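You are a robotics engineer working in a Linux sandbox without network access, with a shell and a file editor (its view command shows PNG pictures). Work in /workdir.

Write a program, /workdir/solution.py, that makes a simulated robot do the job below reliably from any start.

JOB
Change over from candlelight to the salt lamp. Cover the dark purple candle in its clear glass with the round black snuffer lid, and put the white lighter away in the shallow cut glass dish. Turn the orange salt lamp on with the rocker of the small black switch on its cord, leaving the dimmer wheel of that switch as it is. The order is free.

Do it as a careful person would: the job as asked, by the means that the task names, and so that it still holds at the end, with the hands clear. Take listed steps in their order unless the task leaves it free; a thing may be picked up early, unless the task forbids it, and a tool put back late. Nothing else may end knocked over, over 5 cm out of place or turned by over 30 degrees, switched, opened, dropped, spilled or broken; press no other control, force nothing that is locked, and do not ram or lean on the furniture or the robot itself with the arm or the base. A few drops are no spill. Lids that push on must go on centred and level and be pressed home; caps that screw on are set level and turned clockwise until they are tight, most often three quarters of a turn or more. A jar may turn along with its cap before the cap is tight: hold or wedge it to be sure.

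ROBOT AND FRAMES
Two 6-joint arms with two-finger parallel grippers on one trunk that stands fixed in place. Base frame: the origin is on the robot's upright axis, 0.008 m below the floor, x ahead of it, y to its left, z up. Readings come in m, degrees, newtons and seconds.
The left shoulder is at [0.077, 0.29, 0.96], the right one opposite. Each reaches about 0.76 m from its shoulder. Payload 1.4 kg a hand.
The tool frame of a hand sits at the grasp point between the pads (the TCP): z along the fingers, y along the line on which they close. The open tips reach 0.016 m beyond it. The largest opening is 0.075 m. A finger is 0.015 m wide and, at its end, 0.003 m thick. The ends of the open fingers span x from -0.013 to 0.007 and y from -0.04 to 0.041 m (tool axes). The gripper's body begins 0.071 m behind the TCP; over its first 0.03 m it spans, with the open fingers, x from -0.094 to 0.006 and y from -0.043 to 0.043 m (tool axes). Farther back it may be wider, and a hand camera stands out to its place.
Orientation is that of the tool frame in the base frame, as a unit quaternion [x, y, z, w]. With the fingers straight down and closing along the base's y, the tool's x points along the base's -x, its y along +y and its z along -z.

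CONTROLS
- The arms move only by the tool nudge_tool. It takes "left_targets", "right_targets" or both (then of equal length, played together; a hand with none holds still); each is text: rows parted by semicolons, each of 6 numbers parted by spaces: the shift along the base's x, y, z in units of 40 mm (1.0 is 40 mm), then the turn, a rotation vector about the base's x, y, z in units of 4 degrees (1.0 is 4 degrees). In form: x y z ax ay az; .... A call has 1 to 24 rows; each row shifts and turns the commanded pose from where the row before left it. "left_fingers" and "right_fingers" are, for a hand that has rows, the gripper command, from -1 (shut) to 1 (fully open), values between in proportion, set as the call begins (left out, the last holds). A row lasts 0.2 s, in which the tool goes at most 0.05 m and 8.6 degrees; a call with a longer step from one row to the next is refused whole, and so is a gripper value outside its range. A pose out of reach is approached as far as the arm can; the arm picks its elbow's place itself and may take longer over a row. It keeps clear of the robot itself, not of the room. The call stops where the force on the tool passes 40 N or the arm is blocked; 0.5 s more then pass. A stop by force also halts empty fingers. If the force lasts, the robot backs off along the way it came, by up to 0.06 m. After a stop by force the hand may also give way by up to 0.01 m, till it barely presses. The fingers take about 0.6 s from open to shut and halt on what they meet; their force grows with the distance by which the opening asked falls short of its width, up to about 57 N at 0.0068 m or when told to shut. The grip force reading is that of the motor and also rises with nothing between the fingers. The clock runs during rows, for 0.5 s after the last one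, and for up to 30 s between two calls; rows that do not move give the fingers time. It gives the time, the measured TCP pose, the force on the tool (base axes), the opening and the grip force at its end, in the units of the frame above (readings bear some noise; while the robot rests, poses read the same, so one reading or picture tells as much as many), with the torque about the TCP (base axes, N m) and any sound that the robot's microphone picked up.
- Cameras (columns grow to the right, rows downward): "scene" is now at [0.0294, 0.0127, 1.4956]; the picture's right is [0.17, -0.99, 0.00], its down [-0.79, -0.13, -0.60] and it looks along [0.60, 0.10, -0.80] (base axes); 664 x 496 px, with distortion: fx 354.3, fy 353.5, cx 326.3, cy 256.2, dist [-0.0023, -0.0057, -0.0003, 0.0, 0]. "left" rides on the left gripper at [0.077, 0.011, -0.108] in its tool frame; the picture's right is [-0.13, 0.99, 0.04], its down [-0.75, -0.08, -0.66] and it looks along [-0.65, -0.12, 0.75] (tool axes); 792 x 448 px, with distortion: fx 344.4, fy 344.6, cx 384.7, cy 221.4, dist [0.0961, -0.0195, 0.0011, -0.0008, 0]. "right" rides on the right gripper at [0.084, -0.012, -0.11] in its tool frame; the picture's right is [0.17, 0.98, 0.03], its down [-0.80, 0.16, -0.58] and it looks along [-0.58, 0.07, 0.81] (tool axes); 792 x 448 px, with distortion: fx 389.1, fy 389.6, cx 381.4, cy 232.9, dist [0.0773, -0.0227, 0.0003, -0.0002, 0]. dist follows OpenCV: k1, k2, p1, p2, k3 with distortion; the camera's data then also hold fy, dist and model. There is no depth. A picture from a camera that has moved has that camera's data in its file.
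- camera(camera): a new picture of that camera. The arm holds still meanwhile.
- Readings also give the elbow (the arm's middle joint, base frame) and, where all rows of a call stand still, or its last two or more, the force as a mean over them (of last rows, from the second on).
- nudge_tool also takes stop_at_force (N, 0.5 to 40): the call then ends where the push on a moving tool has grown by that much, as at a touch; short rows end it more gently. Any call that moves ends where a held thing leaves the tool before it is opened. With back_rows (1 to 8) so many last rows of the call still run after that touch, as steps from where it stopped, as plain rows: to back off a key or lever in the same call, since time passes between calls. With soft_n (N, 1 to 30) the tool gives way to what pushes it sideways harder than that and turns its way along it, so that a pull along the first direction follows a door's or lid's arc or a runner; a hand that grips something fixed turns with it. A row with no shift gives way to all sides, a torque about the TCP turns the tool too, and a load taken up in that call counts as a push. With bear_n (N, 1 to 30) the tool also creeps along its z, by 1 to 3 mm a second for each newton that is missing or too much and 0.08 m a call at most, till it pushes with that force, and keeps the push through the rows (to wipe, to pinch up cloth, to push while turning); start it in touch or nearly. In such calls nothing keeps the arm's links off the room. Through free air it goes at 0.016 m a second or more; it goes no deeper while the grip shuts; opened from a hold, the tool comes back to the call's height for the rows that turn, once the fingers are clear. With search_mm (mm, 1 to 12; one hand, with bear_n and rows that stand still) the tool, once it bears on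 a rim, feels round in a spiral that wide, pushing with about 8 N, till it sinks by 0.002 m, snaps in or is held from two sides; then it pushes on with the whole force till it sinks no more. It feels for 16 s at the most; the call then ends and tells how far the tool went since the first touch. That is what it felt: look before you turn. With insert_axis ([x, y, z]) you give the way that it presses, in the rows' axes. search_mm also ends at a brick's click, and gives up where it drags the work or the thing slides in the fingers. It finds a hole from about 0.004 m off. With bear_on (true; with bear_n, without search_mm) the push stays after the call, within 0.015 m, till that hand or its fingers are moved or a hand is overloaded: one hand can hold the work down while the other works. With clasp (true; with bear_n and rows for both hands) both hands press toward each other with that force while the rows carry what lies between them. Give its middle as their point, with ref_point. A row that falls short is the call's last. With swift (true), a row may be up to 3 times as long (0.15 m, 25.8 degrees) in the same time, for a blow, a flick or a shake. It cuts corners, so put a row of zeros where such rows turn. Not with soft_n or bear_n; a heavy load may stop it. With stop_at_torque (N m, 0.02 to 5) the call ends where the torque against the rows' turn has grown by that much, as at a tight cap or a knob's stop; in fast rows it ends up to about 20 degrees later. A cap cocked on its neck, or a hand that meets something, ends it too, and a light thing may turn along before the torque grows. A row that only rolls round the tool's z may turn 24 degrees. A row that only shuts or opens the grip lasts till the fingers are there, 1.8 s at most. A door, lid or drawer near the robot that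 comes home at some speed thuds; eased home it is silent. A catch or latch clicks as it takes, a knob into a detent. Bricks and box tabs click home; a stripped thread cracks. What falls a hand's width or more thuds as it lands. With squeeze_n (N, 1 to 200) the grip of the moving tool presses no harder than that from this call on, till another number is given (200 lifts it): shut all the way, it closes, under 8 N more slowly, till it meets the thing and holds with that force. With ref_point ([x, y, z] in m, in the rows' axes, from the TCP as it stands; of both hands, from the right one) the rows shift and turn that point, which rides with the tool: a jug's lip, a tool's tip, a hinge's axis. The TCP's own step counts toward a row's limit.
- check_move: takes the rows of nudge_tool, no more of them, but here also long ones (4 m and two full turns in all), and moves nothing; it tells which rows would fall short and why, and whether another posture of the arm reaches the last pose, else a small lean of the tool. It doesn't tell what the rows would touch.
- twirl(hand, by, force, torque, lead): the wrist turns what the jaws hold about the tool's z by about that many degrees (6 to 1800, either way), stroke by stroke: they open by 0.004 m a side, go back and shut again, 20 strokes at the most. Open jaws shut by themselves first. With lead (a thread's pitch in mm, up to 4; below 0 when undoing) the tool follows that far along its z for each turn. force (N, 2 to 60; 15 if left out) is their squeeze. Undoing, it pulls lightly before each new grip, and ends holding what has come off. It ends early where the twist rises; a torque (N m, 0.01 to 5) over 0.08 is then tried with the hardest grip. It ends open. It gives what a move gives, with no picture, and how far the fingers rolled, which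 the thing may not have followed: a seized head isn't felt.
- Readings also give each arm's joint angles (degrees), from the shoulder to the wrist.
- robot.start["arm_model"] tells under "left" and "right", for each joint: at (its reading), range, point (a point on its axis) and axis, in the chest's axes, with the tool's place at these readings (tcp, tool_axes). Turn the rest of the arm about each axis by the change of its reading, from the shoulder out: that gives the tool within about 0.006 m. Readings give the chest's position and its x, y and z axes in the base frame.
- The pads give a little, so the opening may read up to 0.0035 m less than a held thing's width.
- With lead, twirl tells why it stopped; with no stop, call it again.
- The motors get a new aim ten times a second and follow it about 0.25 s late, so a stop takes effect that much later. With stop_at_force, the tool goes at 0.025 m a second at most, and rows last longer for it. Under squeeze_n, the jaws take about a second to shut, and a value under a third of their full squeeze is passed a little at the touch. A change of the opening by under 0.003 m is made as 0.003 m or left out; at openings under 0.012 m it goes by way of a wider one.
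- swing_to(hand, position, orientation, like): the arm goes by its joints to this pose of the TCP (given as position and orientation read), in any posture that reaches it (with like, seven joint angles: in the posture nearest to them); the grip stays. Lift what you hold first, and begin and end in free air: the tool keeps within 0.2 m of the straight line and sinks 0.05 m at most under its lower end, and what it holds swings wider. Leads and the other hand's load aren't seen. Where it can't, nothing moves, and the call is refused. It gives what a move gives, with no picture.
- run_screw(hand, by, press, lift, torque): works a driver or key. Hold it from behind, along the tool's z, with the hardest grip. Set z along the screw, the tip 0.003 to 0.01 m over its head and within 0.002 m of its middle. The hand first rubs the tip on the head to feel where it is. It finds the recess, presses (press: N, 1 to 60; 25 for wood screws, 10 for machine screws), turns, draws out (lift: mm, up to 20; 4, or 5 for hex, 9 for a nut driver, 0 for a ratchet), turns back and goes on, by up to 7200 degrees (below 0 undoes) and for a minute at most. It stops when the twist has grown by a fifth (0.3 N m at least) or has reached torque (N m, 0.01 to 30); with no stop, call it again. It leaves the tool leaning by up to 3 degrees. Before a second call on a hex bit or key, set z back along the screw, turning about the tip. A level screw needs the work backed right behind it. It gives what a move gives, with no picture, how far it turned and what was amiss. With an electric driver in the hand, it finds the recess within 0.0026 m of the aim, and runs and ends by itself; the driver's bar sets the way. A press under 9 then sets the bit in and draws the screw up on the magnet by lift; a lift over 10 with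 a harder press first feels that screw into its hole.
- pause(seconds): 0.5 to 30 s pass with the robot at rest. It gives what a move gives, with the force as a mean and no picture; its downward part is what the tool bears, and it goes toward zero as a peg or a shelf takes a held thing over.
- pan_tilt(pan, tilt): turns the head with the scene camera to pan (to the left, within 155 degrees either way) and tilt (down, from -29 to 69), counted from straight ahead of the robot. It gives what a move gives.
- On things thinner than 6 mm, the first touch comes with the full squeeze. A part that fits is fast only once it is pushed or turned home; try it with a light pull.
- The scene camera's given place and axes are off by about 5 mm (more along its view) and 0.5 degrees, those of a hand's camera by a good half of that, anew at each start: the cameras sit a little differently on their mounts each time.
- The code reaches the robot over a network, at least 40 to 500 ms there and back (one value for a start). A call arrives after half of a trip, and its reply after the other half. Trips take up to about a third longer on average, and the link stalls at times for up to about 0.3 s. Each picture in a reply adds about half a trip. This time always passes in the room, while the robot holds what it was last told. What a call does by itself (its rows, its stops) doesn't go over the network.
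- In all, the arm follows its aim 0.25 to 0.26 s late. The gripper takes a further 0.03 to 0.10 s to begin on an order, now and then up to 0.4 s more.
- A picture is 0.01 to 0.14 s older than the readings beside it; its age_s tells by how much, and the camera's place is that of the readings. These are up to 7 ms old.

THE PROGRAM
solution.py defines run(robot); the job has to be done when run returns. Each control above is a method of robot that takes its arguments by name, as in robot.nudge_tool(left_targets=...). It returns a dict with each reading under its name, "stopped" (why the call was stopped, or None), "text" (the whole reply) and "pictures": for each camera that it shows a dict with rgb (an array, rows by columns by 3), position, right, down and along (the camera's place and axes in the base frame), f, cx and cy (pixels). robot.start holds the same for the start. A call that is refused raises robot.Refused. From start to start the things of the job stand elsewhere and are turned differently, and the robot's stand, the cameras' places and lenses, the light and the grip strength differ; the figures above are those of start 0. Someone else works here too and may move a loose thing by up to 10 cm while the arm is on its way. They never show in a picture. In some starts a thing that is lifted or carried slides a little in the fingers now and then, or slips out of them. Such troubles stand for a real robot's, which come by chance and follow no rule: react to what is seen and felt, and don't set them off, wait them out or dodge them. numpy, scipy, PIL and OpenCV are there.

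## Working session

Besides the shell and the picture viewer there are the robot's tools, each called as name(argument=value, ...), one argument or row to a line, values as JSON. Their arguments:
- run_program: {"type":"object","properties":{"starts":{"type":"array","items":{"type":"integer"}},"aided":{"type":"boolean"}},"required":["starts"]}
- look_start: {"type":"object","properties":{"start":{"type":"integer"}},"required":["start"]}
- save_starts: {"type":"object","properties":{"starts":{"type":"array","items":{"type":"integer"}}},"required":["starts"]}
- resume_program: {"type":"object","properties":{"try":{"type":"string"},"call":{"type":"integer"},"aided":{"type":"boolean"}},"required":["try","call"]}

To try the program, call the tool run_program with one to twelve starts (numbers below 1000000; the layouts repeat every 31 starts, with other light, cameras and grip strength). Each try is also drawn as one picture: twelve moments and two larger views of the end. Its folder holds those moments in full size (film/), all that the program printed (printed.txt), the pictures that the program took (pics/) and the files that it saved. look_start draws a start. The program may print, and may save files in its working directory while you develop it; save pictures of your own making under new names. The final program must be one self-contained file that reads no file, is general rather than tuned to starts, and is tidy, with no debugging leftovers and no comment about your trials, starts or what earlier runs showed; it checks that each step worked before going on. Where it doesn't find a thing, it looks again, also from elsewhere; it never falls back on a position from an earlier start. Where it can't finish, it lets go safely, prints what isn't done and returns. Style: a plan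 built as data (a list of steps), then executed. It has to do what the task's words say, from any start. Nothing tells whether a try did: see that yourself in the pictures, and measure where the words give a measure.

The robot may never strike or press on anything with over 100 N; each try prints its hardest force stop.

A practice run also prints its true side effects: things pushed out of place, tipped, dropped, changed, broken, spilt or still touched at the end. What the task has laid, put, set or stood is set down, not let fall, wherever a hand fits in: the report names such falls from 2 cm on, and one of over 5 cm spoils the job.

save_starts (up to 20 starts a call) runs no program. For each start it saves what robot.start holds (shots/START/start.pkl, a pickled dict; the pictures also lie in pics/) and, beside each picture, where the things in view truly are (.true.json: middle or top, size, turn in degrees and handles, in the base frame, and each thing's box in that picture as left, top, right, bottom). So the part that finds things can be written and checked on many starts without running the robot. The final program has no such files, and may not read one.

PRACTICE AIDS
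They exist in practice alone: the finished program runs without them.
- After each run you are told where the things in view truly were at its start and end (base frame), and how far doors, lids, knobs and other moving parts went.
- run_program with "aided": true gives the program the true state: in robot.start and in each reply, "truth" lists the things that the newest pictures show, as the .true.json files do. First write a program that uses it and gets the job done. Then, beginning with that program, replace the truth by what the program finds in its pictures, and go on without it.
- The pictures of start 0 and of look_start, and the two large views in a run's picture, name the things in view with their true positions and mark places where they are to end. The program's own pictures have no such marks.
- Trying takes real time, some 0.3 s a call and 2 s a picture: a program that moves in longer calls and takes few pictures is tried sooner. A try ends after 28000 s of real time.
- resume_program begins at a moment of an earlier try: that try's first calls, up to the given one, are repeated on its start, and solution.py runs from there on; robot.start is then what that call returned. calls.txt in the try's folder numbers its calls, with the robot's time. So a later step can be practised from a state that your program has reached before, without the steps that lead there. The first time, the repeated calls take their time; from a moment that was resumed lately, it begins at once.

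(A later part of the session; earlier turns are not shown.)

```bash
cd /workdir && cat src/d_* src/e_*
```

```text
# ---------------------------------------------------------------------------
# Free space: what stands on the table, and the room that an arm takes up.
# ---------------------------------------------------------------------------

# Upright solids of each thing: (shift along x, half length, half width, rounding, height).
# A berth is the room that the candle may take up once it has been set down elsewhere.
SOLIDS = {
    "lamp": [(0, 0, 0, LAMP_RADIUS + 0.008, LAMP_HEIGHT + 0.005)],
    "candle": [(0, 0, 0, GLASS_RADIUS, GLASS_HEIGHT)],
    "lid": [(0, 0, 0, LID_RADIUS, 0.008), (0, 0, 0, KNOB_RADIUS, LID_HEIGHT)],
    "dish": [(0, DISH_HALF, DISH_HALF, 0, DISH_HEIGHT)],
    "lighter": [(0, *LIGHTER_SIZE[:2] / 2, 0, LIGHTER_SIZE[2])],
    "switch": [(0, *SWITCH_SIZE[:2] / 2, 0, DIAL_TOP)],
    "berth": [(0, 0, 0, GLASS_RADIUS + 0.005, GLASS_HEIGHT)],
    "trunk": [(0, 0.17, 0.44, 0, 0.95)],
}
CORDED, TALL = ("lamp", "switch"), ("lamp", "candle")
TALLEST, AMPLE = 0.22, 0.085


class Thing:
    """A thing where it was last seen: the middle of its foot, and its yaw."""

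    def __init__(self, name, pose=(0, 0, 0), z=0.0, slope=0.0):
        self.name, self.foot, self.yaw, self.slope = name, np.r_[pose[:2], z], pose[2], slope

    @property
    def pose(self):
        return np.r_[self.foot[:2], self.yaw]

    def point(self, local):
        return self.foot + np.asarray(local) @ turn(2, -self.yaw)

    def corners(self, margin=0.0):
        around = heading(np.arange(16) * 22.5 + 11.25)
        return self.point(np.concatenate([
            np.sign(around) * [length, width, 0] + around * (rounding + margin) + [x, 0, z]
            for x, length, width, rounding, height in SOLIDS[self.name] for z in (0, height)]))

    def distance(self, points):
        local = (points - self.foot) @ turn(2, self.yaw)
        gaps = []
        for x, length, width, rounding, height in SOLIDS[self.name]:
            aside = box_distance(local[..., :2] - [x, 0], length, width, rounding)
            above = local[..., 2] - height
            gaps.append(np.where(np.minimum(aside, above) > 0, np.hypot(aside, above),
                                 np.maximum(aside, above)))
        return np.min(gaps, 0)


def hand_spheres(opening):
    """The gripper as rows (x, y, z, radius) in tool axes: fingers, carriage, motor, camera."""
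    sections = [(0.016, 0.001, 0.003), (0.009, -0.0125, 0.005), (-0.008, -0.024, 0.009),
                (-0.027, -0.038, 0.017), (-0.048, -0.058, 0.026)]
    rows = [[x, sign * (opening / 2 + y), z, 0] for z, back, thick in sections for sign in (1, -1)
            for x, y in ((0.006, thick), (back / 2, thick), (back, 0.7 * thick))]
    rows += [[x, y, -0.074, 0.003] for x in np.linspace(-0.091, 0.003, 5)
             for y in np.linspace(-0.04, 0.04, 5)]
    rows += [[x, y, -0.095, 0.012] for x in (-0.082, -0.044, -0.006) for y in (-0.031, 0.031)]
    rows += [[-0.044, 0, z, 0.036] for z in (-0.115, -0.14, -0.166)]
    rows += [[x, 0, -0.125, 0.01] for x in (0.015, 0.038, 0.06)]
    rows += [[x, y, z, 0.011] for x, z in ((0.084, -0.116), (0.087, -0.13)) for y in (-0.012, 0.012)]
    return np.array(rows)


def arm_spheres(side, q, hand):
    """Centres and radii of spheres that cover the arm and the given hand."""
    elbow, wrist, knuckle, p, R = links(side, q)
    limb = [knuckle] + [wrist + (elbow - wrist) * share for share in (0, 0.2, 0.4, 0.6, 0.8, 1)]
    limb += [elbow + (ARM_BASE[side] - elbow) * share for share in (0.25, 0.5, 0.75)]
    forearm = turn(2, q[..., 0]) @ turn(1, q[..., 1] + q[..., 2] - 90)
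    limb += [elbow + forearm @ [x, 0, z] for x, z in ((0.03, 0.04), (0.07, 0.06), (0.12, 0.06))]
    centres = np.concatenate([p[..., None, :] + hand[:, :3] @ np.swapaxes(R, -1, -2),
                              np.stack(limb, -2)], -2)
    return centres, np.r_[hand[:, 3], [0.042] * len(limb)]


def bare_pixels(view, centre):
    """Where a view shows the cloth, or something as bright and smooth behind the table."""
    points = Grid(centre, 0.15, 0.005).at(centre[2])
    at = view.project(points[view.sees(points)])
    if len(at) < 200:
        return None
    red, orange, grain = (channel(view, name) for name in ("red", "orange", "grain"))
    level = np.median(sample(red, at))
    at = at[sample(red, at) >= level]
    bare = ((red > level - 0.55) & (orange < np.median(sample(orange, at)) + 0.3)
            & (grain < np.median(sample(grain, at)) + 0.6))
    _, labels, stats, _ = cv2.connectedComponentsWithStats(bare.astype(np.uint8), connectivity=4)
    return bare & (stats[labels, cv2.CC_STAT_AREA] > 150)


def beyond_front_edge(xy, cloth):
    """How far places lie beyond the straight edge where the cloth ends toward the robot."""
    best = (-np.inf,)
    for normal in heading(bearing(-xy.mean(0)) + np.arange(-75, 76))[:, :2]:
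        out = (xy @ normal - (xy @ normal).min()) / 0.005
        drop = np.convolve(np.bincount(out.astype(int), cloth), [-1] * 5 + [1] * 5, "valid")
        if drop.max() > best[0]:
            best = drop.max(), (out - drop.argmax() - 5) * 0.005
    return best[1]


def carve(views, masks, feet):
    """Raises a column on each foot for as long as it hides the cloth in nearly all views."""
    heights, doubt = np.zeros((2, len(feet)))
    for height in np.arange(0.012, TALLEST, 0.008):
        live = np.flatnonzero(doubt < 4)
        clear, covered, known = sum(sample(mask, view.project(feet[live] + height * UP))
                                    for view, mask in zip(views, masks)).T
        clear += known * (height < 0.03)
        taken = clear < 0.2 * covered - (0.3 if height > 0.1 else 0.1)
        doubt[live] = np.where(taken, np.maximum(doubt[live] - 0.5, 0), doubt[live] + 1)
        heights[live[taken & (doubt[live] < 2)]] = height + 0.004
    return heights


class Room:
    """The things of the job, and a height map of all else, carved out of the views.

    Without views, all is taken to be as tall as the tallest thing."""

    def __init__(self, things, table, views=()):
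        self.things, self.table = things, table
        self.centre = np.mean([thing.foot for thing in things.values()], 0)
        self.grid = Grid(self.centre, 0.5, 0.005)
        self.heights, self.inland = np.zeros((2,) + self.grid.xy.shape[:2], np.float32)
        if views:
            self.chart(views)
        else:
            self.heights[:] = TALLEST - 0.01
        self.heights[~self.known_zone()] = 1
        free = np.arange(0, 0.4, self.grid.cell) >= self.heights[..., None]
        self.field = ndimage.distance_transform_edt(free).astype(np.float32) * self.grid.cell

    def chart(self, views):
        views, masks = zip(*[(v, self.evidence(v, bare)) for v in views
                             if (bare := bare_pixels(v, self.centre)) is not None])
        feet = self.grid.at(self.table)
        near = np.min([norm(feet - thing.foot) for thing in self.things.values()], 0) < 0.28
        votes = sum(sample(m, v.project(feet[near])) for v, m in zip(views, masks))
        self.inland[near] = -beyond_front_edge(feet[near, :2], votes @ [1, -1, 1] / (votes.sum(1) + 1))
        # Next to the switch there is only its cord, which lies flat.
        cells = (self.inland > 0.012) & np.all([thing.distance(feet) > (0.05 if name == "switch" else 0.002)
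                                                for name, thing in self.things.items()], 0)
        self.heights[cells] = carve(views, masks, feet[cells])
        self.heights = np.minimum(self.heights, ndimage.rank_filter(self.heights, -3, 3))

    def evidence(self, view, bare):
        """Three layers: where the view shows cloth, unknown things, and the job's flat things."""
        mask = np.dstack([bare, ~bare, 0 * bare]).astype(np.float32)
        for name in reversed(SOLIDS):
            if name in self.things:
                cv2.fillConvexPoly(mask, view.outline(self.things[name].corners(0.006)),
                                   (0, 0, float(name not in TALL)))
        return mask * view.free[..., None]

    def known_zone(self):
        """The span between the arms and the things; there may be walls beyond it."""
        around = heading(np.arange(0, 360, 15))
        points = [base + 0.31 * around for base in ARM_BASE.values()]
        points += [thing.corners(0.055 if name in CORDED else 0.15) for name, thing in self.things.items()]
        hull = cv2.convexHull(self.grid.index(np.concatenate(points)).astype(np.int32))
        return cv2.fillConvexPoly(np.zeros(self.heights.shape, np.uint8), hull, 1) > 0

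    def from_edge(self, points):
        return sample(self.inland, self.grid.index(points))

    def is_raised(self, thing):
        return thing.foot[2] > self.table + 0.003

    def distance(self, points, ignore=()):
        """How far points are from everything that stands on the table, up to AMPLE."""
        index = np.moveaxis(self.grid.index(points)[..., ::-1], -1, 0)
        level = (points[..., 2] - self.table) / self.grid.cell
        gap = ndimage.map_coordinates(self.field, [*index, level], order=1, mode="nearest")
        for thing in [*self.things.values(), Thing("trunk")]:
            if thing.name not in ignore:
                corners = thing.corners()
                near = ((points > corners.min(0) - AMPLE) & (points < corners.max(0) + AMPLE)).all(-1)
                gap[near] = np.minimum(gap[near], thing.distance(points[near]))
        return np.minimum(gap, AMPLE)

    def clearance(self, arm, q, hand, ignore=()):
        """The least gap round hand and forearm at each posture.

        Fingers that are at work on things to be ignored may also touch the table."""
        centres, radii = arm_spheres(arm.side, q.reshape(-1, 6), hand)
        centres, radii = centres[:, :len(hand) + 5], radii[:len(hand) + 5]
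        over_table = centres[..., 2] - self.table
        if ignore:
            over_table[:, np.flatnonzero(hand[:, 2] > -0.03)] = AMPLE
        gap = np.minimum(self.distance(centres, ignore), over_table + 0.003) - radii
        return gap.min(1).reshape(q.shape[:-1])


# ---------------------------------------------------------------------------
# Moving an arm. Poses and joint angles are the true ones, not those that are read.
# ---------------------------------------------------------------------------

BACKLASH = np.array([0.07, 0, 0, 0, 0, 0])
HELD_WIDTH = {"lid": 2 * KNOB_RADIUS, "lighter": LIGHTER_SIZE[1], "candle": 2 * GLASS_RADIUS}


class Setback(Exception):
    """A step could not be carried through this time."""


def guarded(action, *arguments):
    """The action's result, or None after a setback."""
    try:
        return action(*arguments)
    except Setback as setback:
        print(f"Setback: {setback}")
        return None


class Hold(NamedTuple):
    """What a hand holds, with the tool's pose in that thing's frame."""
    name: str
    position: np.ndarray
    axes: np.ndarray


class Link:
    """Calls the robot and keeps its newest readings."""

    def __init__(self, robot):
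        self.robot, self.state, self.calls = robot, dict(robot.start), 0

    def call(self, name, **arguments):
        try:
            reply = getattr(self.robot, name)(**arguments)
        except self.robot.Refused as refusal:
            raise Setback(f"{name} was refused: {refusal}") from refusal
        self.state.update(reply)
        self.calls += 1
        return reply


class Arm:
    def __init__(self, link, side, calibration):
        self.link, self.side, self.calibration = link, side, calibration
        self.camera = HandCamera(link.state, side)
        self.aim, self.lead = self.read_pose(), np.zeros(6)
        self.slack, self.grip, self.hold, self.blocked = 0.0, FULL_OPENING, None, []
        self.goal = self.pose()

    def read(self, name):
        return np.array(self.link.state[f"{self.side}_{name}"])

    def read_pose(self):
        return self.read("position"), Rotation.from_quat(self.read("orientation")).as_matrix()

    def read_joints(self):
        j, sign = self.read("joint angles"), 1 if self.side == "right" else -1
        return np.array([sign * j[0], j[1], j[3], j[4], sign * (90 - j[5]), sign * j[6]])

    def truly(self, q):
        return true_joints(self.side, q, self.calibration.fix[self.side]) + self.slack

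    def as_read(self, q):
        """The readings at which the joints truly stand at q."""
        read = q
        for _ in range(10):
            read = read + 0.7 * (q - self.truly(read))
        return read

    def joints(self):
        return self.truly(self.read_joints())

    def pose(self):
        p, R = self.read_pose()
        model_p, model_R = forward(self.side, np.array([self.read_joints(), self.joints()]))
        return p + model_p[1] - model_p[0], model_R[1] @ model_R[0].T @ R

    def solve(self, p, R):
        return inverse(self.side, p, R)

    def limits(self):
        offsets = self.calibration.fix[self.side][OFFSETS]
        low = JOINT_LOW + offsets
        low[2] = max(JOINT_LOW[2], self.truly(STRETCHED)[2])
        return low, JOINT_HIGH + offsets

    def margin(self, q):
        """Degrees left to the nearest end of a joint's range."""
        low, high = self.limits()
        return np.minimum(q - low, high - q).min(-1)

    def load(self):
        """The corners of the held thing in tool axes."""
        if not self.hold:
            return np.zeros((0, 3))
        return (Thing(self.hold.name).corners() - self.hold.position) @ self.hold.axes

    def carried(self):
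        """The held thing where it is now."""
        p, R = self.pose()
        frame = R @ self.hold.axes.T
        foot = p - frame @ self.hold.position
        return Thing(self.hold.name, [*foot[:2], bearing(frame[:, 0])], foot[2], frame[2, 0])

    def has_lost_hold(self):
        return bool(self.hold) and abs(self.read("opening") / HELD_WIDTH[self.hold.name] - 1) > 0.6

    def hand(self):
        return np.r_[hand_spheres(self.read("opening")), np.pad(self.load(), ((0, 0), (0, 1)))]

    def follow(self, path, pace=0.04, rest=0, lead=0):
        """Goes along a closely spaced joint path, `pace` metres to a row, then rests some rows.

        The motors' aim runs ahead of the path by the arm's lead, which grows by `lead` on the way."""
        leads = self.lead + np.linspace(0, 1, len(path) + 1)[1:, None] * lead
        p, R = forward(self.side, self.as_read(path + leads))
        p, R = np.r_[[self.aim[0]], p], np.r_[[self.aim[1]], R]
        effort = np.maximum(norm(np.diff(p, axis=0)) / pace,
                            norm(rotvec(R[1:] @ np.swapaxes(R[:-1], 1, 2))) / (150 * pace))
        clock = np.r_[0, np.cumsum(effort + 1e-9)]
        times = np.linspace(0, clock[-1], int(clock[-1]) + 2)
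        p = np.transpose([np.interp(times, clock, axis) for axis in p.T])
        R = Slerp(clock, Rotation.from_matrix(R))(times)
        rows = np.c_[np.diff(p, axis=0) / 0.04, (R[1:] * R[:-1].inv()).as_rotvec(degrees=True) / 4]
        self.aim, self.goal = (p[-1], R[-1].as_matrix()), forward(self.side, path[-1])
        self.lead = leads[-1]
        return self.play(np.r_[rows, np.zeros((rest, 6))])

    def play(self, rows, **options):
        for part in portions(rows, 24):
            yaw = self.read_joints()[0]
            text = "; ".join(" ".join(f"{v:.4f}" for v in row) for row in part)
            reply = self.link.call("nudge_tool", **options, **{
                f"{self.side}_targets": text, f"{self.side}_fingers": 2 * self.grip / FULL_OPENING - 1})
            self.slack = np.clip(self.slack + yaw - self.read_joints()[0], -BACKLASH, BACKLASH)
            if reply["stopped"]:
                self.aim, self.goal, self.lead = self.read_pose(), self.pose(), np.zeros(6)
                raise Setback(f"the {self.side} arm was stopped: {reply['stopped']}")
        return reply

    def way_to(self, point, axes, count):
        """Evenly spaced poses from the goal to a new one."""
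        p, R = self.goal
        share = np.linspace(0, 1, count + 1)[1:, None]
        swing = np.zeros(3) if axes is None else rotvec(axes @ R.T)
        return p + share * (point - p), spin(share * swing) @ R

    def line(self, point, axes=None, pace=0.012, lead=0):
        self.follow(self.solve(*self.way_to(point, axes, 8)), pace, lead=lead)

    def creep(self, point, axes=None):
        """Goes straight to a pose in short legs, leading each joint on by what it lags."""
        count = int(norm(point - self.goal[0]) / 0.011) + 1
        for leg, stop in enumerate(zip(*self.way_to(point, axes, count))):
            lead = self.lead + 0.55 * (leg > 0) * (self.solve(*self.goal) - self.solve(*self.pose()))
            self.line(*stop, 0.006, np.clip(lead, -1.5, 1.5) - self.lead)

    def rise(self, height):
        self.line(self.goal[0] + height * UP, lead=-self.lead)

    def bear(self, force):
        """Adds a push straight down at the fingertips, by winding up the soft joints."""
        p, R = forward(self.side, self.solve(*self.goal) + 0.01 * np.eye(7, 6, -1))
        height = (p + R @ [0.003, 0, TIP])[:, 2]
        torques = force * (height[0] - height[1:]) / np.radians(0.01)
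        return self.follow(np.tile(self.solve(*self.goal), (12, 1)), 0.012, 2,
                           torques * (MOTOR_GIVE + LINK_GIVE))

    def fingers(self, opening, **options):
        self.grip = opening
        self.play(np.zeros((1, 6)), **options)
        return self.read("opening")

    def route(self, room, target):
        """The joint path to a posture that best weighs its length against close passes."""
        ends = np.array([self.joints(), target])
        lifts = [[0, -up, fold, up - fold, 0, 0] for up, fold in
                 ((5, 0), (10, 0), (18, 0), (30, 0), (15, 15), (25, 20), (45, 35))]
        folded = np.c_[ends[:, :1], np.tile(FOLDED[1:5], (2, 1)), ends[:, 5:]]
        vias = np.r_[(ends[:, None] + lifts).reshape(-1, 6), folded]
        nodes = np.r_[ends, np.clip(vias, *self.limits())]
        a, b = np.triu_indices(len(nodes), 1)
        legs = np.linspace(nodes[a], nodes[b], 25, axis=1)
        gaps = room.clearance(self, legs, self.hand())
        length = np.maximum(norm(np.diff(forward(self.side, legs)[0], axis=1)).sum(1),
                            abs(nodes[a] - nodes[b]).max(1) / 300)
        costs = np.zeros((len(nodes),) * 2)
        costs[a, b] = 0.03 + length * (1 + (np.maximum(0.04 - gaps, 0) / 0.02) ** 4).mean(1)
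        costs[a, b] *= gaps.min(1) >= min(0.008, *gaps[0, [0, -1]] - 0.002)
        before, stops = dijkstra(costs, False, 1, True)[1], [0]
        if before[0] < 0:
            raise Setback(f"there is no free way for the {self.side} arm")
        while stops[-1] != 1:
            stops.append(before[stops[-1]])
        return np.concatenate([np.linspace(nodes[i], nodes[j], 40) for i, j in zip(stops, stops[1:])])

    def travel(self, room, target, pace=0.04):
        """Goes to a posture; straight, if no room is known yet."""
        path = self.route(room, target) if room else np.linspace(self.joints(), target, 40)
        self.follow(path[1:], pace, 1, -self.lead)

    def aside(self, work):
        """The folded posture that hides nothing from the head when it looks toward a bearing."""
        outward = 1 if self.side == "left" else -1
        return np.r_[outward * np.clip(50 + 1.3 * outward * work, 30, 128), FOLDED[1:]]

    def fold(self, room):
        target = self.truly(self.aside(bearing(room.centre)))
        if abs(target - self.joints()).max() > 6:
            self.travel(room, target)

    def look(self):
        picture = self.link.call("camera", camera=self.side)["pictures"][self.side]
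        view = View(self.side, picture, self.read_joints(), self.slack)
        view.free = self.camera.unmasked(self.read("opening"), self.load())
        self.calibration.place(view)
        return view
```

```bash
cd /workdir && cat src/f_*
```

```text
# ---------------------------------------------------------------------------
# Looking: the survey of the table, and finding a thing again.
# ---------------------------------------------------------------------------

TABLE_GUESS = 0.76
# The lowest score that bears out a thing where it is expected.
FAINT = 0.62
SITES = {"lid": "candle", "lighter": "dish"}
# The lighter is longer than the dish's floor: one end goes down inside, the other lies on the rim.
LEAN, LEAN_HEIGHT, LEAN_OFFSET = 10, 0.018, 0.015
# How a thing can lie on its site, as (height, slope).
SEATS = {"lid": [(GLASS_HEIGHT, 0)],
         "lighter": [(DISH_HEIGHT, 0), (LEAN_HEIGHT, np.radians(LEAN)), (LEAN_HEIGHT, -np.radians(LEAN))]}


def around(point, radius):
    return point + np.r_[np.zeros((2, 3)), radius * heading(np.arange(0, 360, 60))]


def vantage(arm, q, targets, screens, border):
    """The place of the hand's camera at each posture, and how freely it shows each target."""
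    p, R = forward(arm.side, q)
    eye = p + R @ arm.camera.place
    sight = targets - eye[:, None]
    free = np.pad(arm.camera.unmasked(arm.read("opening"), arm.load()).astype(np.uint8), 1)
    inset = np.clip(cv2.distanceTransform(free, cv2.DIST_L2, 3) / border, 0, 1)
    worth = sample(inset, arm.camera.pixels(sight @ R @ arm.camera.axes))
    for screen in screens:
        for share in np.linspace(0.05, 0.6, 8):
            worth *= screen.distance(targets - share * sight) > 0.003
    return eye, worth


def lookouts(arm, room, targets, screens, count, distance, stretched):
    """Postures from which the hand's camera shows the targets well, each from a new side."""
    yaw, straight = bearing(targets.mean(0) - ARM_BASE[arm.side]), arm.limits()[0][2]
    ranges = [(yaw - 30, yaw + 30), *([(55, 100), (straight, straight + 5)] if stretched else
                                      [(-25, 80), (45, 125)]), (0, 86), (-35, 35), (-100, 100)]
    q = np.random.default_rng(arm.link.calls).uniform(*np.transpose(ranges), (100000, 6))
    p, R = forward(arm.side, q)
    usable = (arm.margin(q) > 0) & ((p + R @ arm.camera.place)[:, 2] > targets[:, 2].mean() + 0.14)
    if arm.hold:
        usable &= (R[:, 2] @ arm.hold.axes[2] > 0.8) & (room.from_edge(p) > 0.04)
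        usable &= p[:, 2] < room.table + 0.17
    q = q[usable][:9000]
    eye, worth = vantage(arm, q, targets, screens, 50)
    sight = targets - eye[:, None]
    worth *= np.minimum(distance / norm(sight), 1) * np.sqrt(np.maximum(-unit(sight)[..., 2], 0))
    best = np.argsort(-worth.sum(1))[:6000]
    best = best[room.clearance(arm, q[best], arm.hand()) > 0.035]
    q, eye, worth = q[best], eye[best], worth[best]
    chosen, shown, novelty = [], np.zeros(len(targets)), np.ones(len(q))
    for _ in range(min(count, len(q))):
        pick = ((worth / (0.5 + shown)).sum(1) * novelty).argmax()
        chosen.append(q[pick])
        shown += worth[pick]
        novelty *= 1 - np.exp(-(norm(eye - eye[pick]) / 0.09) ** 2)
        novelty *= 1 - 0.5 * np.exp(-((q[:, 5] - q[pick, 5]) / 35) ** 2)
    return sorted(chosen, key=lambda posture: posture[5])


def last_lookout(arm, room, thing, screens, posture):
    """A posture close to the given one from which the hand's camera shows most of a thing."""
    changes = np.random.default_rng(0).normal(0, [0, 6, 10, 8, 3, 4], (3000, 6))
    q = posture + changes * np.linspace(0, 1, len(changes))[:, None]
    worth = 2 * vantage(arm, q, thing.corners(0.004), screens, 12)[1].mean(1)
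    worth -= 4 * norm(forward(arm.side, q)[0] - forward(arm.side, posture)[0]) + norm(q - posture) / 200
    worth -= 15 * np.maximum(0.03 - room.clearance(arm, q, arm.hand()), 0) + (arm.margin(q) < 0)
    return q[worth.argmax()]


class Scene:
    """The robot's arms and cameras, and what it knows of the table."""

    def __init__(self, robot):
        self.link = Link(robot)
        self.calibration = Calibration(TABLE_GUESS)
        self.arms = [Arm(self.link, side, self.calibration) for side in SIDES]
        self.things, self.homes, self.unsure, self.room = {}, {}, set(), None
        self.workers, self.active = [], None

    @property
    def table(self):
        return self.calibration.table

    def look_with_head(self, pan=None):
        if pan is not None:
            self.link.call("pan_tilt", pan=float(pan), tilt=50)
        view = View("scene", self.link.call("camera", camera="scene")["pictures"]["scene"])
        self.calibration.place(view)
        for arm in self.arms:
            centres, radii = arm_spheres(arm.side, arm.joints(), arm.hand())
            sizes = 1.2 * (radii + 0.014) * view.focal[0] / norm(centres - view.position)
            for at, size in zip(view.project(centres).astype(int), sizes):
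                cv2.circle(view.free, at.tolist(), int(size), 0, -1)
        return view

    def open_arms(self, ahead):
        """Lifts both hands and swings them out of the head camera's view."""
        for arm in self.arms:
            arm.travel(None, np.r_[arm.joints()[0], FOLDED[1:]])
            arm.travel(None, arm.aside(ahead))

    def glance(self, ahead):
        """Finds the part of the table where candle, lid and lamp stand together."""
        best = 0
        for pan in ahead + np.array([0, 45, -45, 90, -90]):
            views = [self.look_with_head(np.clip(pan, -150, 150))]
            near, radius, total, things = 0.5 * heading(pan), 0.5, 0, {}
            for name, weight in (("candle", 0.6), ("lid", 0.25), ("lamp", 0.15)):
                sightings = [refine(KINDS[name], views, pose, self.table)
                             for pose in candidates(KINDS[name], views, near, radius, self.table)]
                score, pose = max(sightings, key=lambda sighting: sighting[0], default=(0, near))
                total, things[name] = total + weight * score, Thing(name, pose, self.table)
                near, radius = things["candle"].foot, 0.38
            if total > best:
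                best, self.room = total, Room(things, self.table)
            if best > 0.83:
                return
        if best < FAINT:
            raise Setback("the things are nowhere in sight")

    def stand_back(self, but=None):
        for arm in self.workers:
            if arm is not but:
                arm.fold(self.room)

    def use(self, arm):
        self.active = arm
        self.stand_back(but=arm)
        return arm

    def look_around(self, arm, targets, count, distance, screens=(), stretched=False):
        views = []
        for posture in lookouts(arm, self.room, targets, screens, count, distance, stretched):
            guarded(self.use, arm)
            guarded(arm.travel, self.room, posture)
            views.append(arm.look())
        return views

    def survey(self):
        """Looks the table over from all sides, calibrates the arms on it and finds the things."""
        ahead = self.link.state["head pan, tilt"][0]
        self.open_arms(ahead)
        self.glance(ahead)
        centre = self.room.centre
        views = [self.look_with_head(bearing(centre))]
        targets = np.concatenate([around(thing.foot, 0.11) for thing in self.room.things.values()])
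        for arm in self.arms:
            in_reach = norm((centre - ARM_BASE[arm.side])[:2]) < 0.78
            if in_reach and (own := self.look_around(arm, targets, 7, 0.3)):
                self.calibration.pin_fingers(arm.side, arm.camera, own)
                self.workers.append(arm)
                views += own
        if not self.workers:
            raise Setback("the things are out of reach")
        self.calibration.add(views, centre, 0.3, SURVEY_STAGES)
        self.anchor()
        targets = np.concatenate([around(thing.foot, 0.07) for thing in self.things.values()])
        more = [view for arm in reversed(self.workers)
                for view in self.look_around(arm, targets, 3, 0.25, self.screens("table"), True)]
        more += self.look_around(self.active, targets, 6 - len(more), 0.25, self.screens("table"))
        self.calibration.add(more, centre, 0.3, SURVEY_STAGES[1:])
        self.anchor()
        self.take_stock()
        for view in views + more:
            view.channels.clear()

    def anchor(self):
        """Refines the calibration on the feet of the things that have sharp outlines."""
        self.take_stock()
        self.calibration.tie([
            {k: (self.things[name].foot + offset - view.position) @ view.axes
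             for k, view in enumerate(self.calibration.views)
             if self.in_view(name, view) and (offset := self.sight_offset(name, view)) is not None}
            for name in ("lid", "candle", "lighter", "switch")])

    def take_stock(self):
        views, self.things = self.calibration.views, {}
        for name in KINDS:
            near, radius = (self.things["lamp"].foot, 0.18) if name == "switch" else (self.room.centre, 0.35)
            thing = self.find(name, views, near, radius)
            if not thing:
                # It may have been moved while the pictures were taken.
                thing = self.find(name, views[:len(views) // 2], near, radius) or self.search(name, near)
                if name not in CORDED:
                    self.doubt(name)
            self.things[name] = thing
        self.room = Room(self.things, self.table, views)

    def screens(self, name):
        """The tall things behind which the named one may be hidden."""
        if name in TALL + ("lid",):
            return []
        return [self.things[tall] for tall in TALL if tall in self.things]

    def unhidden(self, name, views):
        return [view.past([thing.corners(-0.003) for thing in self.screens(name)]) for view in views]

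    def in_view(self, name, view):
        return self.unhidden(name, [view])[0].sees(self.things[name].corners()).mean() > 0.8

    def is_vacant(self, name, pose):
        """Whether there is table at a place, with no other thing on it."""
        foot = np.r_[pose[:2], self.table]
        return self.room.from_edge(foot) >= 0 and all(
            thing.distance(foot) > 0.005 for other, thing in self.things.items()
            if other != name and other not in self.unsure and thing.foot[2] < self.table + 0.003)

    def find(self, name, views, near, radius):
        """The thing as the views show it round a place, on the table or on its site; else None."""
        views, kind = self.unhidden(name, views), KINDS[name]
        guesses = [(kind, pose, self.table) for pose in candidates(kind, views, near, radius, self.table)
                   if self.is_vacant(name, pose)][:2]
        for height, slope in SEATS.get(name, []):
            site, z = self.things[SITES[name]].foot, self.table + height
            seated = kind._replace(slope=slope, least=FAINT)
            guesses += [(seated, pose, z) for pose in candidates(seated, views, site, 0.03, z)[:1]]
        best, thing = 0, None
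        for kind, pose, z in guesses:
            score, pose = refine(kind, views, pose, z)
            if score > max(best, kind.least):
                best, thing = score, Thing(name, pose, z, kind.slope)
        if thing and name == "switch" and name in self.things:
            thing.yaw = self.things[name].yaw + wrap(thing.yaw - self.things[name].yaw, 180)
        elif thing and name == "switch":
            marks = [white_mark(views, thing.point([x, 0, DIAL_TOP])) for x in (DIAL_PLACE, -DIAL_PLACE)]
            thing.yaw += 180 * np.argmax(marks)
        return thing

    def inspect(self, name, near):
        """The thing as close views from several sides show it round a place; else None."""
        views = self.look_around(self.active, around(near, 0.04), 3, 0.2, self.screens(name))
        return self.find(name, views, near, 0.06) if views else None

    def search(self, name, near):
        """Looks for a thing from new places, over ever more of the table."""
        views = [self.look_with_head()]
        for spread in (0.09, 0.16, 0.24):
            for arm in sorted(self.workers, key=lambda arm: arm is not self.active):
                if arm is self.active or not self.active.hold:
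                    views += self.look_around(arm, around(near, spread), 3, 0.3, self.screens(name))
                    guess = self.find(name, views, near, spread + 0.06)
                    if guess and (thing := self.inspect(name, guess.foot)):
                        return thing
        raise Setback(f"the {name} is nowhere in sight")

    def doubt(self, name):
        self.unsure.add(name)

    def sight_offset(self, name, view):
        """How far a thing seems to lie from its known place, across the line of sight.

        None if the view does not show it there."""
        thing, views = self.things[name], self.unhidden(name, [view])
        kind = KINDS[name]._replace(slope=thing.slope)
        across = np.linalg.svd([thing.foot - view.position])[2][1:]
        offset = np.zeros(3)
        for span, steps, fine in ((0.008, 9, False), (0.003, 7, True), (0.001, 5, True), (0, 1, False)):
            offsets = offset + np.stack(mesh(*[np.linspace(-span, span, steps)] * 2), 1) @ across
            scores = rate(kind, views, thing.pose + offsets * [1, 1, 0], thing.foot[2] + offsets[:, 2], fine)
            offset = offsets[(scores * (1 - (norm(offsets) / 0.02) ** 2)).argmax()]
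        return offset if scores.max() > FAINT and norm(offset) < 0.008 else None

    def check(self, *views):
        """Looks afresh for the loose things that the views miss; returns those that have moved."""
        covered = [site for name, site in SITES.items()
                   if name in self.things and self.room.is_raised(self.things[name])]
        known = {name: self.things[name] for name in KINDS if name in self.things and name not in covered}
        for name in known.keys() - CORDED:
            if any(self.in_view(name, view) and self.sight_offset(name, view) is None for view in views):
                self.doubt(name)
        for name, thing in known.items():
            if name in self.unsure:
                self.things[name] = self.inspect(name, thing.foot) or self.search(name, thing.foot)
                self.unsure.remove(name)
        return [name for name, thing in known.items() if norm(self.things[name].foot - thing.foot) > 0.005]

    def lamp_glows(self):
        """Lit from within, the salt shows neither shade nor mottling."""
        points = self.things["lamp"].point(np.stack(mesh(
            [-0.02, 0, 0.02], [-0.02, 0, 0.02], np.linspace(0.04, 0.14, 11)), 1))
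        views = [self.look_with_head()]
        if views[-1].sees(points).mean() < 0.9:
            self.stand_back()
            views.append(self.look_with_head())
        if views[-1].sees(points).mean() < 0.3:
            views += self.look_around(self.active, points[::7], 2, 0.3)
        view = max(views, key=lambda view: view.sees(points).mean())
        if view.sees(points).mean() < 0.3:
            raise Setback("the lamp is hidden")
        middle, high = np.percentile(sample(view.light, view.project(points[view.sees(points)])), [50, 85])
        return high < 1.05 * middle
```

```bash
cd /workdir && cat src/g_*
```

```text
# ---------------------------------------------------------------------------
# Choosing how to take, set down, push and press.
# ---------------------------------------------------------------------------

PAD = np.array([-0.002, 0, 0.009])
HOVER, LEAST_GAP, NEVER = 0.05, 0.006, 1e4
TILTS = np.r_[np.arange(-30, 20, 7), np.arange(24, 43, 4), np.arange(43, 54, 2.5)]
TIP_HEIGHT = {"lid": 0.008, "lighter": 0.0, "candle": 0.045}
RELEASE, STANDOFF, RELAY = 0.012, 0.004, 10


class Move(NamedTuple):
    """A tool pose for one arm, with the cost of all that goes with it."""
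    cost: float
    arm: Arm
    position: np.ndarray
    axes: np.ndarray
    opening: float = 0.0
    end: tuple = None


class Grips(NamedTuple):
    """Many tool poses in a thing's own frame."""
    cost: np.ndarray
    position: np.ndarray
    axes: np.ndarray
    opening: np.ndarray
    askew: np.ndarray
    bank: np.ndarray

    def only(self, chosen):
        return Grips(*(field[chosen] for field in self))

    def placed(self, poses, z):
        """The tool poses, were the thing at each of these poses."""
        frames = turn(2, poses[:, 2])[:, None]
        feet = np.c_[poses[:, :2], np.full(len(poses), z)]
        return feet[:, None] + rotate(frames, self.position), frames @ self.axes


def tool_axes(toward, tilt, bank=0, roll=0):
    """The fingers lean from straight down toward a bearing; unbanked, they close level."""
    return turn(2, toward) @ turn(0, bank) @ turn(1, -tilt) @ FINGERS_DOWN @ turn(2, roll)


def lowest_tip(R, opening=0.0):
    """The lowest place on the fingertips, counted from the TCP."""
    tips = hand_spheres(opening)[:12, :3] @ np.swapaxes(R, -1, -2)
    share = np.exp(-tips[..., 2:] / 0.0005)
    return (tips * share).sum(-2) / share.sum(-2)


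def strain(arm, room, p, R, opening, ignore):
    """How awkward it is to come down on each pose; NEVER where it cannot be done."""
    q = arm.solve(p, R)
    margin = np.minimum(arm.margin(q), arm.margin(arm.solve(p + HOVER * UP, R)) + 6)
    gap = np.zeros(margin.shape)
    for width in np.unique(opening):
        reached = np.argwhere((margin > 0) & (opening == width))
        for part in portions(reached, 3000):
            gap[tuple(part.T)] = room.clearance(arm, q[tuple(part.T)], hand_spheres(width), ignore)
    cost = (np.maximum(15 - margin, 0) / 10) ** 2 + (np.maximum(0.03 - gap, 0) / 0.012) ** 2
    cost += sum(20 * np.exp(-(norm(q - posture) / 15) ** 2) for posture in arm.blocked)
    return np.where(gap > LEAST_GAP, cost + (q[..., 4] / 60) ** 2 + (q[..., 5] / 200) ** 2, NEVER)


def cheapest(moves):
    return min(moves, key=lambda move: move.cost, default=Move(NEVER, None, None, None))


def plan_setting(arm, room, hold):
    """The best way to set a thing on its site."""
    name, site = hold.name, room.things[SITES[hold.name]]
    if name == "lid":
        yaw, pitch, bank = mesh(np.arange(0, 360, 6), [0, -5, 5], [0])
        feet = site.foot + np.outer(GLASS_HEIGHT + 0.0003 * abs(pitch), UP)
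        cost, ignore = 0.8 * abs(pitch), (name,)
    else:
        yaw, end, slant, bank = mesh(site.yaw + np.arange(0, 360, 9), [1, -1], [LEAN, 0], [0, -10, 10])
        feet = site.foot + LEAN_HEIGHT * UP + LEAN_OFFSET * end[:, None] * heading(yaw)
        cost = abs(wrap(yaw - site.yaw - 45, 90)) / 20 + (LEAN - slant) / 10 + abs(bank) / 6
        pitch, ignore = -end * slant, (name, site.name)
    frames = turn(2, yaw) @ turn(1, pitch) @ turn(0, bank)
    p, R, opening = feet + frames @ hold.position, frames @ hold.axes, HELD_WIDTH[name] + RELEASE
    cost = cost + strain(arm, room, p, R, opening, ignore)
    return Move(cost.min(), arm, p[cost.argmin()], R[cost.argmin()], opening)


def pinches(name, tilt, along, toward, askew=0, bank=0):
    """Tool poses in a thing's frame for a grip that far along it."""
    R = tool_axes(toward + askew, tilt, bank)
    p = np.multiply.outer(along, [1, 0, 0]) - R @ PAD
    p[..., 2] = TIP_HEIGHT[name] - lowest_tip(R, HELD_WIDTH[name])[..., 2]
    return p, R


def grips_for(arm, room, name):
    """All grips on a thing, dearer if they cannot also set it on its site.

    Fingers that come askew turn the lighter straight as they close, if both reach past its end."""
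    reaches = [0] if name == "lid" else [0, -0.011, -0.022, -0.033, 0.011, 0.022]
    tilts, reaches = mesh(TILTS, reaches)
    settings = np.array([plan_setting(arm, room, Hold(name, *pinches(name, tilt, reach, 0))).cost
                         for tilt, reach in zip(tilts, reaches)])
    if name == "lid":
        hold, toward, askew, bank = mesh(np.arange(len(tilts)), np.arange(0, 360, 6), [0], [0])
    else:
        hold, toward, askew, bank = mesh(np.arange(len(tilts)), [0, 180], np.arange(-45, 46, 9), [0, -12, 12])
    tilt, along = tilts[hold], reaches[hold] * heading(toward)[:, 0]
    cost = (np.minimum(settings[hold], RELAY) + (tilt / 40) ** 2 + (along / 0.017) ** 2
            + (askew / 20) ** 2 + abs(bank) / 5)
    opening = np.minimum(HELD_WIDTH[name] + 0.02 + 0.0007 * abs(askew), FULL_OPENING)
    grips = Grips(cost, *pinches(name, tilt, along, toward, askew, bank), opening, askew, bank)
    bite = (LIGHTER_SIZE[0] / 2 - abs(along)) * heading(askew)[:, 0] - LIGHTER_SIZE[1] / 2 * abs(heading(askew)[:, 1])
    return grips.only((along < LIGHTER_NECK) & (bite > 0.002))


def grip_costs(arm, room, thing, grips, poses):
    p, R = grips.placed(poses, thing.foot[2])
    ignore = (thing.name, "dish") if thing.name == "lighter" and room.is_raised(thing) else (thing.name,)
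    return grips.cost + strain(arm, room, p, R, grips.opening, ignore), p, R


def plan_taking(choices, room, thing):
    moves = []
    for arm, grips in choices.items():
        (cost,), (p,), (R,) = grip_costs(arm, room, thing, grips, thing.pose[None])
        best = cost.argmin()
        moves.append(Move(cost[best], arm, p[best], R[best], grips.opening[best]))
    return cheapest(moves)


def pokes(arm, point, swings, tilts, rolls):
    """Tool axes for touching a point with shut fingers, and their tilts."""
    swing, tilt, roll = mesh(swings, tilts, rolls)
    return tool_axes(bearing(point - ARM_BASE[arm.side]) + swing, tilt, roll=roll), tilt


def plan_press(arms, room, point):
    """The best way to press a point of the switch: clear of the dial, with the camera above it."""
    moves = []
    for arm in arms:
        R, tilt = pokes(arm, point, np.arange(-60, 61, 10), np.arange(0, 61, 2), np.arange(-110, 111, 10))
        p = point - lowest_tip(R)
        cost = (tilt / 30) ** 2 + strain(arm, room, p - 0.004 * UP, R, 0, ("switch",))
        fingers = p[:, None] + hand_spheres(0)[:, :3] @ np.swapaxes(R, 1, 2)
        from_dial = norm(fingers - room.things["switch"].point([DIAL_PLACE, 0, DIAL_TOP])).min(1)
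        cost += (np.maximum(0.03 - from_dial, 0) / 0.008) ** 2
        cost += 70 * np.maximum(0.06 - (R @ arm.camera.place)[:, 2], 0)
        moves.append(Move(cost.min(), arm, p[cost.argmin()], R[cost.argmin()]))
    return cheapest(moves)


def room_for(room, thing, poses):
    """The gap to other things and to the table's edge, were the thing at each pose."""
    rim = Thing(thing.name).corners()[:16]
    rim = np.unique(np.linspace(rim, np.roll(rim, 1, 0), 7 if thing.name == "lighter" else 2).reshape(-1, 3), axis=0)
    points = (poses * [1, 1, 0] + (room.table + 0.004) * UP)[..., None, :] + rim @ turn(2, -poses[..., 2])
    return np.minimum(room.distance(points, (thing.name,)), room.from_edge(points) - 0.004).min(-1)


def handy_poses(choices, room, thing):
    """The free poses round a thing from which it could be taken, and what that would cost."""
    steps = np.arange(-0.18, 0.181, 0.015)
    yaws = [0] if thing.name == "lid" else np.arange(-90, 90, 18)
    poses = thing.pose + np.stack(mesh(steps, steps, yaws), 1)
    poses = poses[room_for(room, thing, poses) > 0.007]
    lying = Thing(thing.name, thing.pose, room.table)
    cost = np.full(len(poses), NEVER)
    for arm, grips in choices.items():
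        plain = grips.only((grips.bank == 0) & (grips.askew % 36 == 0))
        for part in portions(np.arange(len(poses)), 200):
            cost[part] = np.minimum(cost[part], grip_costs(arm, room, lying, plain, poses[part])[0].min(1))
    return poses[cost < NEVER], cost[cost < NEVER]


def plan_parking(arm, choices, room):
    """The best way to set the held thing on the table, to be taken afresh from there."""
    thing = arm.carried()
    spots, worth = handy_poses(choices, room, thing)
    if not len(spots):
        return cheapest([])
    worth += np.maximum(0.025 - room_for(room, thing, spots), 0) / 0.004
    spot, yaw = mesh(np.argsort(worth)[:300], np.arange(0, 360, 10 if thing.name == "lid" else 180))
    frames, opening = turn(2, spots[spot, 2] + yaw), HELD_WIDTH[thing.name] + RELEASE
    p, R = spots[spot] * [1, 1, 0] + room.table * UP + frames @ arm.hold.position, frames @ arm.hold.axes
    cost = worth[spot] + strain(arm, room, p, R, opening, (thing.name,))
    return Move(cost.min(), arm, p[cost.argmin()], R[cost.argmin()], opening)


def pushed(thing, contact, shift):
    """The poses that a thing passes when a finger pushes it at one place."""
    poses, step = [thing.pose], shift / 8
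    for _ in range(8):
        lever = turn(2, poses[-1][2]) @ contact
        angle = np.cross(lever, step)[2] / (0.033 ** 2 + lever @ lever)
        poses.append(poses[-1] + step - angle * np.cross(UP, lever) + np.degrees(angle) * UP)
    return np.array(poses)


class Stroke(NamedTuple):
    """Where a push ends for the tool and for the thing, and the place and shift that make it."""
    position: np.ndarray
    axes: np.ndarray
    pose: np.ndarray
    place: np.ndarray
    shift: np.ndarray


def push_places(thing):
    """Rows of a thing's outline at which it can be pushed, each with the shifts to try."""
    if thing.name == "lid":
        rim = ring(KNOB_RADIUS, 0, 0, 12)
    else:
        end, half, _ = LIGHTER_SIZE / 2
        rim = np.r_[flanks(-end, end, half, 0, 0, 5), end_face(-end, -1, [0], 0, 0), end_face(end, 1, [0], 0, 0)]
    veer, length = mesh(np.arange(-30, 31, 15), [0.015, 0.03, 0.045, 0.06])
    return [(place, length[:, None] * heading(thing.yaw + bearing(-place[2:4]) + veer)) for place in rim]


def pushes(arm, room, thing, place, shifts):
    """The best way, if any, to set shut fingers beside a place and shove it by each shift."""
    R, tilt = pokes(arm, thing.foot, np.arange(-60, 61, 10), np.r_[10, 22, 32, np.arange(40, 65, 3)],
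                    np.arange(-110, 111, 10))
    contact, inward = np.r_[place[:2], 0], heading(thing.yaw + bearing(-place[2:4]))
    outward = unit((thing.foot - ARM_BASE[arm.side]) * [1, 1, 0])
    fingers, tip = hand_spheres(0)[:24, :3], lowest_tip(R)
    fingers = np.linspace(fingers[:-6], fingers[6:], 8).reshape(-1, 3) @ np.swapaxes(R, 1, 2)
    low = fingers[..., 2] < tip[:, 2:] + 0.005
    front = fingers[np.arange(len(R)), np.where(low, fingers @ inward, -1).argmax(1)]
    p = thing.point(contact) - STANDOFF * inward - np.c_[front[:, :2], tip[:, 2]]
    p[:, 2] += TIP_HEIGHT[thing.name] + 0.003
    first = (tilt / 50) ** 2 + strain(arm, room, p, R, 0, (thing.name,))
    best = np.argsort(first)[:min(60, (first < NEVER).sum())]
    for shift in shifts if len(best) else []:
        poses = pushed(thing, contact, shift)
        gaps = room_for(room, thing, poses)
        glances_off = unit(shift) @ turn(2, poses[-1, 2] - thing.yaw) @ inward < 0.77
        if glances_off or gaps.min() < min(0.007, gaps[0] - 0.002):
            continue
        # The fingers may swing about the wrist on the way, so that the hand keeps its place.
        swings = spin(np.outer([0, 0.5, 1], np.cross(outward, UP)) * 330 * (shift @ outward))
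        axes = swings[:, None] @ R[best]
        ends = p[best] + tip[best] + STANDOFF * inward + shift - lowest_tip(axes)
        cost = np.maximum(first[best], strain(arm, room, ends, axes, 0, (thing.name,)) + 1)
        swing, k = np.unravel_index(cost.argmin(), cost.shape)
        if cost.min() < NEVER:
            yield Move(3 + 0.4 * cost.min(), arm, p[best[k]], R[best[k]], 0,
                       Stroke(ends[swing, k], axes[swing, k], poses[-1], place, shift))


def plan_push(choices, room, thing):
    """The shove that best brings a thing to where it can be taken, or else toward such a pose."""
    goals, worth = handy_poses(choices, room, thing)

    def outlook(pose):
        miss = goals - pose
        left = np.hypot(norm(miss[:, :2]), 0.0005 * wrap(miss[:, 2], 180) * (thing.name != "lid"))
        return np.min(worth + 200 * left, initial=NEVER)

    def in_full(move):
        taking = plan_taking(choices, room, Thing(thing.name, move.end.pose, room.table))
        hope = outlook(move.end.pose)
        onward = hope + RELAY if hope < outlook(thing.pose) - 1 else NEVER
        return move._replace(cost=move.cost + min(onward, taking.cost + 0.3 * np.clip(hope - taking.cost, -9, 9)))

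    moves = [move for arm in choices for place, shifts in push_places(thing)
             for move in pushes(arm, room, thing, place, shifts)]
    moves.sort(key=lambda move: move.cost + outlook(move.end.pose))
    return cheapest(map(in_full, moves[:60]))


def plan_carry(arms, room, shift):
    """The best way to take the candle by its glass and carry it by a shift, barely lifted."""
    candle, way = room.things["candle"], np.linspace(0 * shift, shift, 10)
    gaps = room_for(room, candle, candle.pose + way)
    if gaps.min() < min(0.008, gaps[0] - 0.002) or room.is_raised(room.things["lid"]):
        return cheapest([])
    tilt, toward = mesh(TILTS, np.arange(0, 360, 6))
    p, R = pinches("candle", tilt, 0 * tilt, toward)
    p, moves = candle.foot + p, []
    for arm in arms:
        cost = (tilt / 40) ** 2 + strain(arm, room, p + way[::3, None], R, FULL_OPENING, ("candle",)).max(0)
        moves.append(Move(cost.min(), arm, p[cost.argmin()], R[cost.argmin()], FULL_OPENING, shift))
    return cheapest(moves)


def plan_making_way(choices, room, thing):
    """The carry of the candle that best opens the way for taking a thing, or for shoving it first."""
    after, moves = copy(room), []
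    after.things = dict(room.things)
    candle = after.things.pop("candle")
    shove = plan_push(choices, after, thing)
    for way, length in zip(*mesh(np.arange(0, 360, 15), np.arange(0.02, 0.17, 0.02))):
        move = plan_carry(choices, room, length * heading(way))
        if move.cost >= NEVER:
            continue
        after.things["berth"] = Thing("berth", candle.pose + move.end, room.table)
        then = plan_taking(choices, after, thing).cost
        if shove.cost < min(then, NEVER):
            again = cheapest(pushes(shove.arm, after, thing, shove.end.place, [shove.end.shift]))
            taking = plan_taking(choices, after, Thing(thing.name, shove.end.pose, room.table))
            then = min(then, again.cost + min(taking.cost, shove.cost + RELAY))
        moves.append(move._replace(cost=6 + 0.4 * move.cost + 20 * length + then))
    return cheapest(moves)
```

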